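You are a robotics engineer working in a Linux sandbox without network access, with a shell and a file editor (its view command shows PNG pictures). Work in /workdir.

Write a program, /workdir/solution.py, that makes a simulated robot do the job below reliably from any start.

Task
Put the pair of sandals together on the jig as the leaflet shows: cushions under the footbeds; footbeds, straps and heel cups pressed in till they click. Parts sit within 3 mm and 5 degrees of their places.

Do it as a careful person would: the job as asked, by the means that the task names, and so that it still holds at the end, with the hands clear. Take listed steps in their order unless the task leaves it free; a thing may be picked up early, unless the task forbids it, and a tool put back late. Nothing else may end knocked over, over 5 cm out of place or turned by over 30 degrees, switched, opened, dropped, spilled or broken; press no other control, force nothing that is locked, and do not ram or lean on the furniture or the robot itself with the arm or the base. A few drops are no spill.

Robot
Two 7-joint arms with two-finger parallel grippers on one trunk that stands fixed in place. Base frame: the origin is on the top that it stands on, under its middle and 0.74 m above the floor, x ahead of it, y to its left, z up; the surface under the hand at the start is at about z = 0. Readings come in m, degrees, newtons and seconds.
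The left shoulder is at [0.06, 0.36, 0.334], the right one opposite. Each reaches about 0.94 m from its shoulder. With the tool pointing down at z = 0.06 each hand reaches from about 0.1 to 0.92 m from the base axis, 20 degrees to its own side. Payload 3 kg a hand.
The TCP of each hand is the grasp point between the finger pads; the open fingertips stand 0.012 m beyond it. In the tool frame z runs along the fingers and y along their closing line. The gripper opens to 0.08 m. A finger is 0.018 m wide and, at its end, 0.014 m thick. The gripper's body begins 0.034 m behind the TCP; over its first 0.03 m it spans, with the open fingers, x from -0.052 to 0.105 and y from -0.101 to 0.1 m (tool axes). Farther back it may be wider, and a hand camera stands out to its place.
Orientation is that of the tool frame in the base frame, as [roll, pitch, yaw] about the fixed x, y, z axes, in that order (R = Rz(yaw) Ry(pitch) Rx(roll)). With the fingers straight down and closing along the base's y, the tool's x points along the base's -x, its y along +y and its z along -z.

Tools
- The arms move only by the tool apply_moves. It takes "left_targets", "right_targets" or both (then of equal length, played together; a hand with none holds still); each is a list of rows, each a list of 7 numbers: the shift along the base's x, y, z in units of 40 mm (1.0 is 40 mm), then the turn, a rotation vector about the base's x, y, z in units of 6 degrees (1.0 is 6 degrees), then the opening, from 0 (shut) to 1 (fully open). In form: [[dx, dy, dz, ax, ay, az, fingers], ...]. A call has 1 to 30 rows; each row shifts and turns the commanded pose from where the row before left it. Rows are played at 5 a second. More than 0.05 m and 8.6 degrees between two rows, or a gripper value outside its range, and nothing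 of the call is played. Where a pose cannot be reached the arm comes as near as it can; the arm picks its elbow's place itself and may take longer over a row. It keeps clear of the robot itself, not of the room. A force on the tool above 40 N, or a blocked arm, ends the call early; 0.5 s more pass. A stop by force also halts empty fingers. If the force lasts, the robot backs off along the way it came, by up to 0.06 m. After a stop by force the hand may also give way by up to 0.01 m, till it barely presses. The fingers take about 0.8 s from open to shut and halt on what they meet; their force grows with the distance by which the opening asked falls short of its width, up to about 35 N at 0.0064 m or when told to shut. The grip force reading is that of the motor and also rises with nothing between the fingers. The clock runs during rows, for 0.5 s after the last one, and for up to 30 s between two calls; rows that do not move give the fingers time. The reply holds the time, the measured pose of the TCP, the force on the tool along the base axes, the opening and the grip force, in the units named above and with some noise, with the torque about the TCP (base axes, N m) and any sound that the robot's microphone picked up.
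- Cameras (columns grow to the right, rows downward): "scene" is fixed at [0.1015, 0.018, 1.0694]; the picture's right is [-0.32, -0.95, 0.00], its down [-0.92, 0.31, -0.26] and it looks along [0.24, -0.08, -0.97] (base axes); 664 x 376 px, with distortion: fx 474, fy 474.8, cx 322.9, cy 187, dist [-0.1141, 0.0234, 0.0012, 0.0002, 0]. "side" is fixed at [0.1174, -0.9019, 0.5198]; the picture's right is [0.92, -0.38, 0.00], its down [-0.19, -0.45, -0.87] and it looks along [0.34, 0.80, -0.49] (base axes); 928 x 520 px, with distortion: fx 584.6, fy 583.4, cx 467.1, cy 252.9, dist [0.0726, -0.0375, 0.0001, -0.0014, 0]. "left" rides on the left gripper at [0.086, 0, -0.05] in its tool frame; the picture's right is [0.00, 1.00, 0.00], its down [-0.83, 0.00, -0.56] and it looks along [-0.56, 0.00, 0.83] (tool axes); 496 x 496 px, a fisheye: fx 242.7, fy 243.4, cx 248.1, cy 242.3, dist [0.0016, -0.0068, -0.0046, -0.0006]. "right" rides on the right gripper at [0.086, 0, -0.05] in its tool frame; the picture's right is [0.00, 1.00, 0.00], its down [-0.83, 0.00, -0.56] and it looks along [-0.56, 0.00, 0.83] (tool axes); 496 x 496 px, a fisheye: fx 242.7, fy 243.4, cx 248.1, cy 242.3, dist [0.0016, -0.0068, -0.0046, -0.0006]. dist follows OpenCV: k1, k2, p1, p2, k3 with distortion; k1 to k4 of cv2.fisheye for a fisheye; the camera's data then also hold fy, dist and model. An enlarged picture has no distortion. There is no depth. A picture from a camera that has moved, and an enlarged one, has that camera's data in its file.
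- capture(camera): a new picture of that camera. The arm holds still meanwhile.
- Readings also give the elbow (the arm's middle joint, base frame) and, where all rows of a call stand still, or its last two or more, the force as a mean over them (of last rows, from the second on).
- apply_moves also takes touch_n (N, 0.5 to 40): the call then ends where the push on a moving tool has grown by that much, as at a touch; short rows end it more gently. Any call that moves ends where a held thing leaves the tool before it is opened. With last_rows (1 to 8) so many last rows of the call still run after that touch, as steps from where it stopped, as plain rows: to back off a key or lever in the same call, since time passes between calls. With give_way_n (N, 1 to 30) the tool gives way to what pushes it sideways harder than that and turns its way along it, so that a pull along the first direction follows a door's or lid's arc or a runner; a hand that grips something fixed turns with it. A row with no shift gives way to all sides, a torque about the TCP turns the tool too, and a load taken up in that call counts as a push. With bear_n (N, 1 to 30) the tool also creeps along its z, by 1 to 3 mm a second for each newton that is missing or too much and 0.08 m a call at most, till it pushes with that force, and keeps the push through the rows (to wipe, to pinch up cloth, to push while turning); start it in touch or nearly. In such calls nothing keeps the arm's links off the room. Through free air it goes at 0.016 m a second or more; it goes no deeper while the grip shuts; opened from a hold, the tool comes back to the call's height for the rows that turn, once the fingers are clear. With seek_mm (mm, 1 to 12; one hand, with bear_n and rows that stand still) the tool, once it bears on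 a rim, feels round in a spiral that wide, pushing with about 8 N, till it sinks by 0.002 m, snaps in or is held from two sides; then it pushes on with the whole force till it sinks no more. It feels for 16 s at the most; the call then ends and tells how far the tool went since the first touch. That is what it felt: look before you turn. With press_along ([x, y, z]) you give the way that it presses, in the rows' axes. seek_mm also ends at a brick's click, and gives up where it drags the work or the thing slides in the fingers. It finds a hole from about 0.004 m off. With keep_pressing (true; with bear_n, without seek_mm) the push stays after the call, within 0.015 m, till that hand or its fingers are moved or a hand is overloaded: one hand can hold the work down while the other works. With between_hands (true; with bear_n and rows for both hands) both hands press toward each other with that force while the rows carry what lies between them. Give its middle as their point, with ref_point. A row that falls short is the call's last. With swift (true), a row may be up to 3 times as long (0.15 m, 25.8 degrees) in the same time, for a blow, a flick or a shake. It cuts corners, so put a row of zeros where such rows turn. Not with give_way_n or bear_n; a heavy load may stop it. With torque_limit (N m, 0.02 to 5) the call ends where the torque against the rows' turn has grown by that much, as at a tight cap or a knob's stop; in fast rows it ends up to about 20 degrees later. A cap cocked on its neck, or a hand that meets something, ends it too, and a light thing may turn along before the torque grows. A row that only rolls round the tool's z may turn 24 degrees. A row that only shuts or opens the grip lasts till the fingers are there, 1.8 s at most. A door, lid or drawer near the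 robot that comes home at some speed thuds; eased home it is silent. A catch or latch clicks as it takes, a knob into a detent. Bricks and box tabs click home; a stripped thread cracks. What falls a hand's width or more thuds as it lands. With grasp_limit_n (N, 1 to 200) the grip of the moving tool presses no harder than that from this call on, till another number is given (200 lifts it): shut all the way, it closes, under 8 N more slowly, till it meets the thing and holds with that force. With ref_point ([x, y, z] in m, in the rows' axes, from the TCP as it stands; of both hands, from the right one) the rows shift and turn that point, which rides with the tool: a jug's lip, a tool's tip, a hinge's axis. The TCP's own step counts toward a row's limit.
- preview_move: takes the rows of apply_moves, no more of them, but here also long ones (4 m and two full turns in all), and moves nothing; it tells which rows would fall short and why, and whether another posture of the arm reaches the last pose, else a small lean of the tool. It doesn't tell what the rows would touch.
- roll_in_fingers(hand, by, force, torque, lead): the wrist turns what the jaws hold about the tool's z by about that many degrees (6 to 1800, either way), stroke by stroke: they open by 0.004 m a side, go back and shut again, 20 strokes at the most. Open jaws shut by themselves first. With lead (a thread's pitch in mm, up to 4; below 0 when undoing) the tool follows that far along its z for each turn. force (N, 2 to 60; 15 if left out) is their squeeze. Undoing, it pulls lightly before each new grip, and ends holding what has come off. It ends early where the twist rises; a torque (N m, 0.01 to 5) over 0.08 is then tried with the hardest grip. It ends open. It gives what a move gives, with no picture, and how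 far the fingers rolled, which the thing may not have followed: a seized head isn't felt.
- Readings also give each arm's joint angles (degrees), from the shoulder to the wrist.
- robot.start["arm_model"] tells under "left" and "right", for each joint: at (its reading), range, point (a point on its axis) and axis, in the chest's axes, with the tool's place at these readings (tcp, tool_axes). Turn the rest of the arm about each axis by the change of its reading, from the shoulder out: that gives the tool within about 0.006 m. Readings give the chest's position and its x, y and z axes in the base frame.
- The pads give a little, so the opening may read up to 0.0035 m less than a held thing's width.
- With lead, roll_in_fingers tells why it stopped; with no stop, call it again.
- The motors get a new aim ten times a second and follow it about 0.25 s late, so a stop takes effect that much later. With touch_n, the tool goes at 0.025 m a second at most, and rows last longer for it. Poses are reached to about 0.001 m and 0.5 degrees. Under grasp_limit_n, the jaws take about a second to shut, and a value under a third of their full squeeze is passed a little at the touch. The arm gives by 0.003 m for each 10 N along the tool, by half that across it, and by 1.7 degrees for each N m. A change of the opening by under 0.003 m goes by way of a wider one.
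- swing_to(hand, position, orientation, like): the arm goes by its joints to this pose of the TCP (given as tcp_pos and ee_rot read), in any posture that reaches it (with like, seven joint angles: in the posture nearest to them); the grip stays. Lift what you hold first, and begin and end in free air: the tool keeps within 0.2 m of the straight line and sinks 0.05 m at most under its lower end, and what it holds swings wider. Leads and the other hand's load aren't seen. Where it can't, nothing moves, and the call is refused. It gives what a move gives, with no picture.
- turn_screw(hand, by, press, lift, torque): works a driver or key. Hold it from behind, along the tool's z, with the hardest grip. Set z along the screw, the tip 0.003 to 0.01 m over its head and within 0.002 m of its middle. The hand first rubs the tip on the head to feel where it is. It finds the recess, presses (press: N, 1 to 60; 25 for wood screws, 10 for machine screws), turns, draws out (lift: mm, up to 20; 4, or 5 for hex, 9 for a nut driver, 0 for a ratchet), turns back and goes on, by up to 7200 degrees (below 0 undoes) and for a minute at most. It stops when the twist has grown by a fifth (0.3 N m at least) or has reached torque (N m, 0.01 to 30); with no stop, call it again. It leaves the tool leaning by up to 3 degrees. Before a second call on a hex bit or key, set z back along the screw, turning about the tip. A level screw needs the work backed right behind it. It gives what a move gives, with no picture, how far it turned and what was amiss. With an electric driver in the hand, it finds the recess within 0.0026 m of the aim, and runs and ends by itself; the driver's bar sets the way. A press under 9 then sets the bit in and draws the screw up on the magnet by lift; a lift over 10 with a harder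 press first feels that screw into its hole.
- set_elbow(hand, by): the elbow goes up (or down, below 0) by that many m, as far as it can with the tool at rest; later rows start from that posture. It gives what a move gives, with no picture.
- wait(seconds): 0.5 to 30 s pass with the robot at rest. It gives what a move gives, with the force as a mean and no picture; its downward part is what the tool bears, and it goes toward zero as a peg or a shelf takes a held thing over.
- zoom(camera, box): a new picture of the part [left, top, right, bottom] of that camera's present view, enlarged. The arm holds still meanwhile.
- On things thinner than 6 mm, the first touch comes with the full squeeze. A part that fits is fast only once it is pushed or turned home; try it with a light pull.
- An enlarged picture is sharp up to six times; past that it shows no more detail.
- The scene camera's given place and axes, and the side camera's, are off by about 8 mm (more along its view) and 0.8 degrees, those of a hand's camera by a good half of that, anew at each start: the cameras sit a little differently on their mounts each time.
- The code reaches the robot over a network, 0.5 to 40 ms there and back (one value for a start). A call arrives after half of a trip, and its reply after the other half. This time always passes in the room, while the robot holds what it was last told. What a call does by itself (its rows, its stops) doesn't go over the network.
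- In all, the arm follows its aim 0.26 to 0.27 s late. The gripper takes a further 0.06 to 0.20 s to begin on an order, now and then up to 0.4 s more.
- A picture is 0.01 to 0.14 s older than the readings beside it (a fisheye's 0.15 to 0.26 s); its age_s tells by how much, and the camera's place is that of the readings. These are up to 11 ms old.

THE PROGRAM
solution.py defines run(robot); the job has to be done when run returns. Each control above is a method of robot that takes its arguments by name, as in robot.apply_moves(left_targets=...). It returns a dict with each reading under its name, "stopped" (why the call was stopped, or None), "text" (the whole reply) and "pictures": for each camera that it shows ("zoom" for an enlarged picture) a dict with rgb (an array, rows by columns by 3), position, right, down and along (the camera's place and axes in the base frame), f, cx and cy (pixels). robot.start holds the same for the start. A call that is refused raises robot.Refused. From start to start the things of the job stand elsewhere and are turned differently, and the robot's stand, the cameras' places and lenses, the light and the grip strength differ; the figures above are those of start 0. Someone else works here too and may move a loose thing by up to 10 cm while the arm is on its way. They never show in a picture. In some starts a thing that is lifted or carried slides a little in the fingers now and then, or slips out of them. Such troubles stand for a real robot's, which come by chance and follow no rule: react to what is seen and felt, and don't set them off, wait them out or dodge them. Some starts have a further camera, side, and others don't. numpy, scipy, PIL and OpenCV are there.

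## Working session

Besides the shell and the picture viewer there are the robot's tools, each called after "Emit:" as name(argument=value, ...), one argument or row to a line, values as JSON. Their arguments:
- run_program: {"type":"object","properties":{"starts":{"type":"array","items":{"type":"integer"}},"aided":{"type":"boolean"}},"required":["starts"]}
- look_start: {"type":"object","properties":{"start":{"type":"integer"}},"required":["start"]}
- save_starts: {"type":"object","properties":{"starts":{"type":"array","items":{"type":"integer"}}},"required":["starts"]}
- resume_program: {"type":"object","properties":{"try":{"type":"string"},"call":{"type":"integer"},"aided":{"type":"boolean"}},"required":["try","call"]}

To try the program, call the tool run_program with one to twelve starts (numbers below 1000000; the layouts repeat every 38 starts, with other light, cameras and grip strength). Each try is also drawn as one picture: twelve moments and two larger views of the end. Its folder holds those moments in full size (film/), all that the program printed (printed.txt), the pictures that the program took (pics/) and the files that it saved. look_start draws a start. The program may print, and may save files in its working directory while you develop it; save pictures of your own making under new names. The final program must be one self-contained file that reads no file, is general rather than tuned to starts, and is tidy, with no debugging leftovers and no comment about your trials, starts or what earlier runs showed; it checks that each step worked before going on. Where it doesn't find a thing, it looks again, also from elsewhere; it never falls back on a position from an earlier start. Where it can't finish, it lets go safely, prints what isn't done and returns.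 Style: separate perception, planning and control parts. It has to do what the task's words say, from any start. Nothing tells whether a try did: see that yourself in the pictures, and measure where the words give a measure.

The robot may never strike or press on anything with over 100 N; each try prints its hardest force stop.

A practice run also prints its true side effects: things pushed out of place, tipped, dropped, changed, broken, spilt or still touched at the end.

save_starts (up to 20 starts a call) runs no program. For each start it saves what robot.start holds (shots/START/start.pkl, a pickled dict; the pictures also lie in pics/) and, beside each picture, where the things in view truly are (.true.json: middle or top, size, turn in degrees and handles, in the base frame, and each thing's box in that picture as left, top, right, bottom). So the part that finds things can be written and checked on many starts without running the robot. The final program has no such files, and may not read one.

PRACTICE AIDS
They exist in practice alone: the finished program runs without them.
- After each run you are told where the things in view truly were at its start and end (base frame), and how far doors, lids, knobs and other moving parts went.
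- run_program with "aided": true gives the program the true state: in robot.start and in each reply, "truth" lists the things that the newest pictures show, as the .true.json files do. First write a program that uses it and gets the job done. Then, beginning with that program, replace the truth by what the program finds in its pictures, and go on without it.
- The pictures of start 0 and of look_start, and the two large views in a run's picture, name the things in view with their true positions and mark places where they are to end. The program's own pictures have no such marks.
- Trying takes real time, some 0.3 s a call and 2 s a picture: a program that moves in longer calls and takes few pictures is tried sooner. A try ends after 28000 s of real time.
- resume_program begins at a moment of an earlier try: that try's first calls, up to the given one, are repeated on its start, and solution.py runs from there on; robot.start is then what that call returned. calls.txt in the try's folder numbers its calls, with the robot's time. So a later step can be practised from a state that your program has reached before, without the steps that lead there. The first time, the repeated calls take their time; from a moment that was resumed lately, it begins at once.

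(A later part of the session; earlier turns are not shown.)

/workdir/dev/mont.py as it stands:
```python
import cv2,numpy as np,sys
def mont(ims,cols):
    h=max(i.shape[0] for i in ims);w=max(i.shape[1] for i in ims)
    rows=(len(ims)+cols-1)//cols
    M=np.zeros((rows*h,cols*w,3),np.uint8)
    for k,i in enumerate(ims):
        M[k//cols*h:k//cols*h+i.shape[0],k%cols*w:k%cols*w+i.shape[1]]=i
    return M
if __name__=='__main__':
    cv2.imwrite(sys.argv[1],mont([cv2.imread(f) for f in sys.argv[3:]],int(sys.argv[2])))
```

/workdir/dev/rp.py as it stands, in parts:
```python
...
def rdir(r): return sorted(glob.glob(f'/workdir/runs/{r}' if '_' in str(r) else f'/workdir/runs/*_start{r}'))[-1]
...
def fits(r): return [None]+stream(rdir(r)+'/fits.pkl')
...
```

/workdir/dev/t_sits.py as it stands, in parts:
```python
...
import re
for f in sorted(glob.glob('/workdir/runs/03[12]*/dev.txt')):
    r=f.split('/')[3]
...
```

```bash
cd /workdir; for s in 39 47 52; do echo == $s; grep -h -m1 -B7 -A3 "heard: pop" runs/038_start$s/dev.txt | cut -c1-180; done; cd dev; timeout 100 python3 - <<'E'
from rp import *
import re
for s in (39,47,52):
    r=f'038_start{s}'; F=fits(r); n=0
    for l in open(rdir(r)+'/dev.txt'):
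        m=re.search(r'#(\d+) ',l)
        if m: n=int(m.group(1))
        if 'pop' in l: break
    y=F[n]['pose'][1,3]
    for k in range(n,n+4):
        print(s,k,F[k]['who'][:7],[(t['name'].replace('sandal ','').replace('left ','').replace('right ','')[:6],(np.array(t['centre'])*1000).round().astype(int).tolist(),t['tilt']) for t in F[k]['truth'] or [] if abs(t['centre'][1]-y)<.02 and t['centre'][2]>.033 and 'cush' not in t['name']])
E
```

```text
== 39
  649.9     apply 12x [ -0.    0.6 -55.9] f0 {'touch_n': 6} [0.3025, -0.3345, 0.0792] F [-0.4, -0.3, 0.3] op 0.0526   
  650.9   #108 measure_load ankle strap e0.82 c0.92 s0.68 d [-0.2  0.1 -0.2 -0.  -0.1  0. ] TRUE-err [0.6 0.7 0.7] yaw -0.4 tilt 0.4/0 
  650.9   #109 track left sole e0.87 c0.69 s0.54 d [ 0.2  0.1 -0.1  0.  -0.  -0.1] TRUE-err [-0.1  0.2  0.7] yaw -0.5 tilt 0.2/0 
  651.9     apply 1x [ 0.2 -0.  -2.6] f0 {'touch_n': 8} [0.3033, -0.3335, 0.0765] F [-0.4, -0.1, -0.1] op 0.0526   
  652.7     apply 1x [-0.1 -1.   0.1] f0 {'touch_n': 8} [0.3029, -0.3354, 0.0764] F [-0.3, -0.4, 0.1] op 0.0526   
  653.4     apply 1x [0.3 0.9 0.2] f0 {'touch_n': 8} [0.3033, -0.3341, 0.0762] F [0.0, -0.1, -0.1] op 0.0526   
  656.1     apply 11x [ -0.1  -0.4 -17.1] f0 {'touch_n': 5} [0.3033, -0.3345, 0.0632] F [0.5, 0.3, 0.4] op 0.0526 row 11 (left hand): TOUCH ['heard: snap'] 
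  657.1     apply 1x [0. 0. 0.] f68  [0.3032, -0.3354, 0.0632] F [0.4, 0.1, -0.2] op 0.0674  ['heard: pop'] 
  658.2     apply 3x [ 0.   0.  72.2] f68  [0.3045, -0.334, 0.1352] F [0.3, 0.2, -0.2] op 0.0674   
  658.2 SETBACK in insert : the ankle strap doesn't sit right [ 46.  52.  34.  77. -31.  60.  85.]
  658.2 pick left ankle strap at [ 0.3  -0.33  0.06] lean 0 hold [ 0.  0. 26.] w54 tilt 0 cost 5.0 lift 0.070
== 47
  605.1     apply 1x [ 0.3  0.  -2.6] f0 {'touch_n': 8} [0.386, -0.347, 0.0713] F [0.4, -0.2, -0.4] op 0.0693   
  605.9     apply 1x [-0.4  0.6 -0. ] f0 {'touch_n': 8} [0.3851, -0.3462, 0.0712] F [0.3, -0.5, -0.7] op 0.0693   
  606.6     apply 1x [ 0.5 -0.2  0.1] f0 {'touch_n': 8} [0.3853, -0.3465, 0.0711] F [0.0, 0.1, -0.1] op 0.0693   
  607.4     apply 1x [0.3 0.1 0.2] f0 {'touch_n': 8} [0.3866, -0.3465, 0.0711] F [-0.5, -0.1, 0.4] op 0.0693   
  608.1     apply 1x [-1.   0.1  0.2] f0 {'touch_n': 8} [0.3853, -0.346, 0.0721] F [-0.3, 0.2, -0.1] op 0.0693   
  608.9     apply 1x [ 0.3 -0.4 -0.8] f0 {'touch_n': 8} [0.3854, -0.3462, 0.0716] F [1.4, 0.8, 1.0] op 0.0693   
  611.4     apply 11x [  0.2  -0.2 -17.8] f0 {'touch_n': 5} [0.3852, -0.3467, 0.0578] F [-1.1, -1.1, 2.9] op 0.0693 row 10 (right hand): TOUCH ['heard: snap'] 
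  612.4     apply 1x [0. 0. 0.] f80  [0.3843, -0.347, 0.0579] F [-0.1, -0.4, 0.2] op 0.0797  ['heard: pop'] 
  613.6     apply 3x [ 0.   0.  56.8] f80  [0.385, -0.3463, 0.1153] F [-0.5, 1.1, 0.9] op 0.0797   
  613.6 SETBACK in insert : the toe strap doesn't sit right [  2.  -8.   0. 170.   2.  19.   1.]
  613.6 pick left toe strap at [ 0.39 -0.35  0.05] lean 0 hold [ 0.  0. 24.] w71 tilt 0 cost 3.7 lift 0.054
== 52
  991.2   #127 measure_load ankle strap e0.84 c0.76 s0.78 d [ 0.4 -0.   0.3  0.  -0.1 -0.1] TRUE-err [ 0.5  0.2 -0.3] yaw 0.2 tilt 0.4/0 
  991.2   #128 track right sole e0.89 c0.77 s0.72 d [-0.3  0.  -0.3  0.   0.   0. ] TRUE-err [-0.2 -0.6  0. ] yaw -0.0 tilt 0.1/0 
  994.4     apply 12x [ -0.8  -0.1 -57.5] f0 {'touch_n': 6} [0.3026, -0.4453, 0.0795] F [0.2, -0.3, -0.7] op 0.0528   
  995.4   #129 measure_load ankle strap e0.84 c0.81 s0.75 d [ 0.4 -0.3 -0.   0.1 -0.1 -0. ] TRUE-err [ 0.3 -0.8 -0.3] yaw -0.4 tilt 0.2/0 
  995.4   #130 track right sole e0.90 c0.65 s0.54 d [ 0.1 -0.3  0.1 -0.   0.  -0. ] TRUE-err [-0.1 -0.9  0.1] yaw -0.0 tilt 0.1/0 
  996.4     apply 1x [ 0.5  0.6 -3.4] f0 {'touch_n': 8} [0.3034, -0.4446, 0.0758] F [0.3, 0.3, -0.4] op 0.0528   
  998.7     apply 11x [ -0.3  -0.1 -17.1] f0 {'touch_n': 5} [0.3034, -0.4445, 0.0637] F [1.3, 0.0, -1.5] op 0.0528 row 9 (right hand): TOUCH ['heard: snap'] 
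  999.6     apply 1x [0. 0. 0.] f68  [0.3025, -0.4439, 0.0637] F [-0.4, 0.1, -0.4] op 0.0678  ['heard: pop'] 
 1000.8     apply 3x [ 0.   0.  72.9] f68  [0.3024, -0.4443, 0.1376] F [-0.1, 0.1, -0.7] op 0.0678   
 1000.8 SETBACK in insert : the ankle strap doesn't sit right [-64. -32.  58. 171.  33.  48. -39.]
 1000.8 pick right ankle strap at [ 0.3  -0.45  0.06] lean 0 hold [ 0.  0. 26.] w54 tilt 23 cost 9.7 lift 0.070
39 109 track [('sole', [343, -335, 35], 0), ('footbe', [344, -335, 45], 0), ('toe st', [385, -335, 52], 0), ('instep', [343, -335, 58], 0), ('ankle ', [302, -335, 78], 0)]
39 110 track [('sole', [343, -335, 35], 0), ('footbe', [343, -335, 45], 0), ('toe st', [385, -335, 52], 0), ('instep', [343, -335, 58], 0), ('ankle ', [303, -335, 62], 0)]
39 111 track [('sole', [343, -335, 35], 0), ('footbe', [343, -335, 45], 0), ('toe st', [385, -335, 52], 0), ('instep', [343, -335, 58], 0), ('ankle ', [303, -335, 62], 0)]
39 112 measure [('sole', [343, -335, 106], 0), ('footbe', [343, -335, 116], 0), ('toe st', [385, -335, 122], 0), ('instep', [343, -334, 128], 0), ('ankle ', [303, -334, 133], 0)]
47 83 track [('sole', [344, -346, 35], 0), ('footbe', [344, -346, 45], 0), ('toe st', [385, -346, 68], 1)]
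47 84 track [('sole', [343, -347, 35], 0), ('footbe', [344, -347, 45], 0), ('toe st', [385, -347, 52], 0)]
47 85 track [('sole', [343, -347, 35], 0), ('footbe', [344, -347, 45], 0), ('toe st', [385, -347, 52], 0)]
47 86 measure [('sole', [343, -347, 35], 0), ('footbe', [344, -347, 45], 0), ('toe st', [383, -347, 104], 0)]
52 130 track [('sole', [344, -445, 35], 0), ('footbe', [344, -445, 45], 0), ('toe st', [386, -446, 52], 0), ('instep', [344, -446, 58], 0), ('ankle ', [303, -445, 79], 0)]
52 131 track [('sole', [344, -445, 35], 0), ('footbe', [344, -445, 45], 0), ('toe st', [386, -446, 52], 0), ('instep', [344, -445, 58], 0), ('ankle ', [304, -445, 62], 0)]
52 132 track [('sole', [344, -445, 35], 0), ('footbe', [344, -445, 45], 0), ('toe st', [386, -446, 52], 0), ('instep', [344, -445, 58], 0), ('ankle ', [304, -445, 62], 0)]
52 133 measure [('sole', [343, -445, 107], 0), ('footbe', [344, -445, 117], 0), ('toe st', [385, -445, 123], 0), ('instep', [343, -445, 129], 0), ('ankle ', [303, -444, 134], 0)]
```

```bash
cd /workdir/dev; wc -l src/*; cat src/80_job.py
```

```text
   151 src/00_base.py
   417 src/10_parts.py
   115 src/20_view.py
    84 src/22_fit.py
   132 src/24_search.py
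    59 src/26_stereo.py
   242 src/40_kin.py
   315 src/45_plan.py
   224 src/60_control.py
   254 src/70_scout.py
   236 src/80_job.py
  2229 total
class Impasse(Setback):
    """Nothing is left to try."""


class Job:
    """Goes through the leaflet's steps, checking each and trying again where one goes wrong."""
    TRIES = 14
    PECKS = ((0, 0), (0.7, 0), (-0.7, 0), (0, 0.7), (0, -0.7), (1.5, 0), (-1.5, 0), (2.3, 0), (-2.3, 0))
    PRESSES = (12, 12, 14, 18, 22)

    def __init__(self, robot):
        self.scene = Scene()
        self.mover = Mover(robot, self.scene)
        self.scout = Scout(self.mover, self.scene)
        self.done, self.doubts, self.tried, self.clicks = [], [], [], 0

    def work(self):
        self.mover.take_turn(HANDS[1])
        self.mover.park()
        self.scout.get_bearings()
        for kind, side in STEPS:
            self.step(kind, side)
            self.done.append((kind, side))
            self.clicks += kind.clicks
            self.make_fast(self.scene.base_for(kind, side))

    @property
    def new_clicks(self):
        return self.mover.body.latched - self.clicks

    def step(self, kind, side):
        for_later = sorted(self.scene.loose(kind), key=lambda part: side * part.middle[1])[1:]
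        for _ in range(self.TRIES):
            try:
                if self.mover.load:
                    self.set_down()
                self.scout.find_lost()
                if self.mount(kind, self.scene.base_for(kind, side), for_later):
                    return
            except Impasse:
                raise
            except Setback as setback:
                print(f"Trying again: {setback}.")
        raise Impasse(f"the {kind.name} couldn't be put in")

    def make_fast(self, base):
        """Presses the parts on a base home again, one by one, while one of them has been heard to come loose."""
        riders = [part for kind in KINDS for part in self.scene.all_of(kind) if part.base is base and kind.clicks]
        for hand, part in product(HANDS, riders):
            if self.new_clicks < 0 and (stop := self.mover.planner().pressing(hand, part)):
                with suppress(Setback):
                    self.press(hand, stop)
        if self.new_clicks < 0:
            self.doubts.append(f"a part on the {base.kind.name} came loose and didn't click in again")
        self.clicks += self.new_clicks

    def press(self, hand, stop):
        self.mover.take_turn(hand)
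        self.mover.go(stop.postures, stop.costs)
        arm = self.mover.arm
        arm.grip(stop.opening)
        arm.settle(raised(stop.tool, stop.lift), MM)
        with self.mover.descent():
            arm.sink(raised(stop.tool, 3 * MM))
            arm.bear_down(self.PRESSES[0], stop.tool)

    def mount(self, kind, base, for_later):
        """Brings a part into its seat, or else a step nearer to that; tells whether it sits."""
        if self.scene.lacking(kind):
            self.scout.survey([kind])
        seat = seat_on(base, kind)
        for part in self.scene.loose(kind):
            if is_at(part, seat) and (self.new_clicks > 0 or not kind.clicks):
                part.base = base
                return True
        for part in sorted(self.scene.loose(kind), key=lambda part: len(history(part, self.tried)) + 2.5 * (part in for_later)):
            planner = self.mover.planner(part)
            if transfer := planner.to_seat(part, seat, self.tried):
                self.pick(transfer)
                self.insert(base, transfer.goal)
                return True
            if transfer := planner.relay(part, self.tried) or planner.clearance(part, self.tried):
                self.pick(transfer)
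                self.set_down(carry(transfer.goal, transfer.part.kind.shape.middle) * (1, 1, 0))
                self.tried.pop()
                return False
        raise Impasse(f"no {kind.name} was found that a hand can take")

    def pick(self, transfer):
        mover, part, hold = self.mover, transfer.part, transfer.hold
        grasp = inverse(part.pose) @ transfer.pick.tool
        self.tried.append(transfer)
        mover.take_turn(transfer.hand)
        arm = mover.arm
        mover.go(transfer.pick.postures, transfer.pick.costs)
        arm.grip(transfer.pick.opening)
        self.look_at(part, 5 * MM)
        self.scout.glance(arm.view(), part.middle)
        room = mover.planner(part).room(part.pose @ grasp, part, hold, leeway=0.7 * MM)
        if room is None:
            raise Setback("there is no room for the hand")
        arm.grip(room[0])
        arm.settle(raised(part.pose @ grasp, transfer.pick.lift), 1.5 * MM)
        with mover.descent():
            arm.sink(raised(part.pose @ grasp, 20 * MM))
            self.look_at(part, 3 * MM)
            arm.sink(part.pose @ grasp)
            arm.settle(part.pose @ grasp, 0.7 * MM)
            arm.grip(0)
            if not -4.5 * MM < arm.opening - hold.width * MM < 6 * MM:
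                arm.grip(room[0])
                self.scene.lose(part)
                raise Setback(f"the {part.kind.name} isn't between the fingers as it should be")
            in_hand = in_fingers(part.pose @ grasp, part, hold)
            in_hand[[0, 2], 3] = (inverse(arm.tool) @ part.pose)[[0, 2], 3]
            mover.load, mover.body.let_slip = Load(part, hold, in_hand), False
        self.look_at_load()

    def look_at(self, part, reach):
        if not self.scout.track(part, reach=reach):
            self.scene.lose(part)
            raise Setback(f"the {part.kind.name} isn't where it was")

    def look_at_load(self):
        if not self.scout.measure_load():
            raise Setback(f"the {self.mover.load.part.kind.name} can't be made out in the fingers")

    def insert(self, base, goal):
        """Carries the held part to its seat on a base, puts it in and checks that it sits."""
        mover, arm, part = self.mover, self.mover.arm, self.mover.load.part
        berth = mover.planner(part).seating(arm.hand, mover.load, goal)
        if berth is None:
            raise Setback(f"the {part.kind.name} can't be put in as it sits in the fingers")
        stop, on_base = berth.stop, inverse(base.pose) @ berth.pose
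        mover.go(stop.postures, stop.costs)
        self.look_at_load()
        self.scout.track(base, play(2, 2, 0.5, 0, 0, 1.5), 3 * MM)
        arm.settle(raised(base.pose @ on_base, stop.lift) @ inverse(mover.load.pose), 2 * MM)
        with mover.descent():
            self.feel_in(base, on_base)
            latched = mover.body.latched
            self.let_go(stop.opening)
            part.pose = raised(base.pose @ on_base, -part.kind.drop * MM)
            views = [] if part.kind.clicks else [arm.view(part)]
        if not (self.scout.sits(part, [arm.view(part), *views]) if views else mover.body.latched >= latched):
            raise Setback(f"the {part.kind.name} doesn't sit right")
        part.base = base

    def feel_in(self, base, on_base):
        """Lowers the held part into its seat, a little to another side each time that it meets the rim instead."""
        mover, arm, kind = self.mover, self.mover.arm, self.mover.load.part.kind
        rim, bottomed = (kind.lead - kind.drop) * MM, 0

        def tool_at(height):
            return raised(base.pose @ on_base, height) @ inverse(mover.load.pose)

        for ahead, aside in self.PECKS:
            arm.sink(tool_at(rim + 5 * MM))
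            self.look_at_load()
            self.scout.track(base, play(0.7, 0.7, 0.3, 0, 0, 0.4), 1.5 * MM)
            offset = frame(MM * (aside * arm.tool[:3, 1] + ahead * np.cross(Z, arm.tool[:3, 1])))
            arm.settle(offset @ tool_at(rim + 2 * MM), 0.55 * MM)
            latched = mover.body.latched
            arm.plunge(offset @ tool_at(rim - 2 * MM), rim + 2 * MM, 5)
            height = arm.tool[2, 3] - tool_at(0)[2, 3]
            tips = carry(arm.tool, finger_skin(arm.opening))[:, 2].min() - base.pose[2, 3] - SOLE_TOP * MM
            if kind.drop and tips < 0.7 * MM:
                arm.move(raised(arm.tool, 1.4 * MM - tips))
                return
            if not kind.clicks and height < (-MM if kind.drop else 2 * MM):
                return
            if kind.clicks and height < 2.5 * MM:
                bottomed += 1
                for force in self.PRESSES:
                    if mover.body.latched <= latched:
                        arm.bear_down(force, tool_at(0))
            if mover.body.latched > latched:
                return
            mover.check_load()
            if bottomed == 2:
                break
        raise Setback(f"the {kind.name} doesn't go into its place")

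    def let_go(self, opening):
        self.mover.load = None
        self.mover.arm.grip(opening)

    def set_down(self, *spots):
        """Lays the held part on a free place of the table, at one of the given spots if that can be."""
        mover, arm = self.mover, self.mover.arm
        seen = self.scout.measure_load()
        part, hold, in_hand = mover.load
        planner = mover.planner(part)
        berth = planner.berth(arm.hand, part.kind, hold, in_hand, [*spots, *planner.free_spots], arm.posture[None])
        if berth is None:
            return self.lower_here()
        mover.go(berth.stop.postures, berth.stop.costs)
        seen &= self.scout.measure_load()
        with mover.descent():
            if seen and is_at(part, arm.tool @ in_hand):
                arm.sink(raised(berth.stop.tool, 12 * MM))
            arm.move(raised(berth.stop.tool, -2 * MM), 3 * MM, touch_n=4)
            self.let_go(berth.stop.opening)
            part.pose = berth.rest
        return self.look_at(part, 7 * MM)

    def lower_here(self):
        """Lowers the held part straight down till it touches something, and lets go."""
        arm, part = self.mover.arm, self.mover.load.part
        with self.mover.descent():
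            arm.move(raised(arm.tool, -arm.tool[2, 3]), 5 * MM, touch_n=3)
            part.pose = arm.tool @ self.mover.load.pose
            self.scene.lose(part)
            self.let_go(arm.opening + 12 * MM)

    def wind_up(self):
        """Lets go of what is still held, takes the hand clear and tells what isn't done."""
        for way_out in (self.set_down, self.lower_here):
            if self.mover.load:
                with suppress(Setback):
                    way_out()
        with suppress(Setback):
            self.mover.park()
        names = {side: name for name, side in SIDES.items()}
        open_points = [f"the {names[side]} sandal lacks its {kind.name.removeprefix(names[side] + ' ')}"
                       for kind, side in STEPS[len(self.done):]] + self.doubts
        print(f"Not done: {'; '.join(open_points)}." if open_points else "Both sandals are together.")


def run(robot):
    job = Job(robot)
    try:
        job.work()
    except Setback as setback:
        print(f"Giving up: {setback}.")
    job.wind_up()
```

```bash
cd /workdir/dev; cat src/60_control.py
```

```text
# ======================================================================================================================
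# Control
# ======================================================================================================================


class Setback(Exception):
    """A step didn't go as planned."""


class Body:
    """The robot, its latest readings, the sounds that it has heard and whether it has felt a held thing go."""

    def __init__(self, robot):
        self.robot, self.readings, self.sounds = robot, robot.start, []
        self.rested, self.let_slip = True, False

    def ask(self, control, **arguments):
        try:
            reply = getattr(self.robot, control)(**arguments)
        except self.robot.Refused as refusal:
            raise Setback(f"the robot refused a call ({refusal})") from refusal
        self.sounds += [line for line in reply["text"].splitlines() if line.startswith("heard")]
        return reply

    def call(self, control, **arguments):
        """Runs a control that gives readings, and tells why it was stopped, if it was."""
        self.readings = self.ask(control, **arguments)
        self.rested = control == "wait"
        self.let_slip |= "left the tool" in (self.readings["stopped"] or "")
        return self.readings["stopped"]

    def rest(self):
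        """Lets the arms come to rest, so that a picture, which is a little older than the readings, agrees with them."""
        if not self.rested:
            self.call("wait", seconds=0.5)

    @property
    def latched(self):
        """How many parts have been heard to click in and not to come loose again."""
        return sum(line.count("snap") - line.count("pop") for line in self.sounds)


class Arm:
    """One arm with its gripper and its camera."""
    ROW_SHIFT, ROW_TURN = 40 * MM, 6 * DEG

    def __init__(self, body, hand):
        start = body.robot.start
        self.body, self.hand, self.eye = body, hand, Eye()
        self.chain = Chain(start["arm_model"][hand], start["chest position"])
        self.finder = View(start["pictures"][hand], self.eye, self.tool, self.opening)
        self.fingers = 1.0

    def reading(self, name):
        return self.body.readings[f"{self.hand}_{name}"]

    @property
    def tool(self):
        return frame(self.reading("tcp_pos"), Rotation.from_euler("xyz", self.reading("ee_rot"), degrees=True).as_matrix())

    @property
    def posture(self):
        return np.radians(self.reading("joint angles")) * self.chain.signs

    @property
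    def opening(self):
        return self.reading("opening")

    @property
    def touches(self):
        return length(self.reading("wrist_force")) > 4.5

    def rows(self, shift=np.zeros(3), spin=np.zeros(3), count=1):
        return [[*(shift / count / self.ROW_SHIFT).tolist(), *(spin / count / self.ROW_TURN).tolist(), self.fingers]] * count

    def play(self, rows, **options):
        return self.body.call("apply_moves", **{f"{self.hand}_targets": rows}, **options)

    def move(self, target, step=25 * MM, **options):
        """Goes straight to a pose, by so much a row."""
        shift, spin = difference(self.tool, target)
        count = int(max(length(shift) / step, length(spin) / self.ROW_TURN)) + 1
        return self.play(self.rows(shift, spin, min(count, 30)), **options)

    def sink(self, target):
        """Goes straight to a pose; where that is further down, slowly and only till the hand meets something."""
        if target[2, 3] > self.tool[2, 3]:
            self.move(target, 12 * MM)
        elif self.move(target, 5 * MM, touch_n=6) and self.tool[2, 3] > target[2, 3] + 2.5 * MM:
            raise Setback("the hand met something on its way down")

    def plunge(self, entry, depth, force):
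        """Goes to a pose in one row, which strays the least, and then slowly further down till it touches."""
        rows = self.rows(*difference(self.tool, entry)) + self.rows(-depth * Z, count=1 + int(depth / (1.5 * MM)))
        if "blocked" in (self.play(rows, touch_n=force) or ""):
            raise Setback("the arm is blocked")

    def settle(self, target, tolerance):
        """Corrects what a move has left over, till the tool is within a tolerance of a pose or touches something."""
        for done in range(7):
            shift, spin = difference(self.tool, target)
            if self.touches or (length(shift * (1, 1, 0.4)) < tolerance and length(spin) < 0.5 * DEG):
                return
            if done > 2 and length(shift) > 4 * MM:
                raise Setback("the arm falls short of a pose")
            self.move(target, 12 * MM, touch_n=8)

    def swing(self, posture, halvings=3):
        """Goes to a posture by the joints; where the robot refuses that, in halves."""
        tool = self.chain.tool(posture)
        angles = Rotation.from_matrix(tool[:3, :3]).as_euler("xyz", degrees=True)
        try:
            return self.body.call("swing_to", hand=self.hand, position=tool[:3, 3].tolist(), orientation=angles.tolist(),
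                                  like=np.degrees(posture * self.chain.signs).tolist())
        except Setback:
            if not halvings:
                raise
        return self.swing((self.posture + posture) / 2, halvings - 1) or self.swing(posture, halvings - 1)

    def grip(self, opening):
        if abs(opening / WIDEST - self.fingers) > 0.01:
            self.fingers = float(np.clip(opening / WIDEST, 0, 1))
            self.play(self.rows())

    def bear_down(self, force, target):
        """Presses down, and meanwhile makes up for how far the tool has strayed to the side of a pose."""
        aside = np.clip(difference(self.tool, target)[0] * (1, 1, 0), -3 * MM, 3 * MM)
        self.play(self.rows(aside, count=8), bear_n=force, press_along=[0, 0, -1])

    def shows(self, points):
        self.finder.tool, self.finder.opening = self.tool, self.opening
        return self.finder.shows(points)

    def view(self, thing=None, margin=10 * MM):
        """A new picture, enlarged on a thing and a margin around it if one is given."""
        self.body.rest()
        box = np.r_[0, 0, self.finder.size]
        if thing is not None and self.shows(thing.sparse_skin).any():
            points = thing.sparse_skin[self.shows(thing.sparse_skin)]
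            pixels = self.finder.project(np.concatenate([points + margin * way for way in (X, -X, Y, -Y, Z, -Z)]))
            box = np.r_[np.maximum(pixels.min(0) - 6, 0), np.minimum(pixels.max(0) + 6, self.finder.size)]
        if length(box[2:] - box[:2]) > 400:
            picture = self.body.ask("capture", camera=self.hand)["pictures"][self.hand]
        else:
            picture = self.body.ask("zoom", camera=self.hand, box=box.astype(int).tolist())["pictures"]["zoom"]
        return View(picture, self.eye, self.tool, self.opening)


# What a hand holds: the part, the hold that it has on it, and the part's pose in the tool frame.
Load = namedtuple("Load", "part hold pose")


class Mover:
    """Moves one arm at a time along planned ways, with the other one parked, and keeps track of what it holds."""

    def __init__(self, robot, scene):
        self.body, self.scene = Body(robot), scene
        self.arms = {hand: Arm(self.body, hand) for hand in HANDS}
        self.chains = {hand: arm.chain for hand, arm in self.arms.items()}
        self.arm, self.load, self.random = self.arms[HANDS[0]], None, np.random.default_rng(0)

    def planner(self, *left_out):
        return Planner(self.chains, self.scene, *left_out)

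    def take_turn(self, hand):
        if hand != self.arm.hand:
            self.park()
            self.arm = self.arms[hand]

    def park(self):
        if travel(self.arm.posture, PARKED) > 0.3:
            self.go(PARKED[None], np.zeros(1))

    def go(self, postures, costs):
        """Swings to the best of some postures that there is a way to."""
        arm, other = self.arm, self.arms[other_hand(self.arm.hand)]
        held = [self.load.part] if self.load else []
        pilot = Pilot(arm.chain, Terrain(self.scene.points(*held)), other.chain, other.posture)
        skin = carry(self.load.pose, held[0].kind.shape.sparse_skin) if held else np.zeros((0, 3))
        costs, direct = costs + 0.25 * travel(postures, arm.posture), True
        for _ in range(4 if len(postures) else 0):
            end = postures[costs.argmin()]
            way = pilot.way(arm.posture, end, skin, self.random, direct)
            try:
                stopped = next(filter(None, map(arm.swing, way or ())), None)
            except Setback:
                way, stopped, direct = None, None, False
            self.check_load()
            if stopped:
                raise Setback(f"a swing ended early ({stopped})")
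            if way:
                return
            costs = costs + 0.7 * (travel(postures, end) < 1)
        if len(postures) and arm.tool[2, 3] < 0.2:
            outward = unit((arm.tool[:3, 3] - min(arm.chain.shoulder, other.chain.shoulder,
                                                  key=lambda shoulder: length(arm.tool[:3, 3] - shoulder))) * (1, 1, 0))
            arm.move(frame(0.005 * outward + 0.05 * Z) @ arm.tool, touch_n=5)
        raise Setback("there is no way to a pose")

    @contextmanager
    def descent(self):
        """Whatever happens within, the hand goes straight up again to the height that it has now."""
        height = self.arm.tool[2, 3]
        try:
            yield
        finally:
            if self.arm.tool[2, 3] < height - 3 * MM:
                self.arm.move(raised(self.arm.tool, height - self.arm.tool[2, 3]))
        self.check_load()

    def check_load(self):
        """Brings the held part's pose up to date, and notices if it has left the fingers."""
        if self.load:
            part, hold, pose = self.load
            part.pose = self.arm.tool @ pose
            if self.arm.opening < 0.5 * hold.width * MM - 2.5 * MM or self.body.let_slip:
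                self.lose_load()

    def lose_load(self):
        part, self.load = self.load.part, None
        self.scene.lose(part)
        raise Setback(f"the {part.kind.name} slipped out of the fingers")
```

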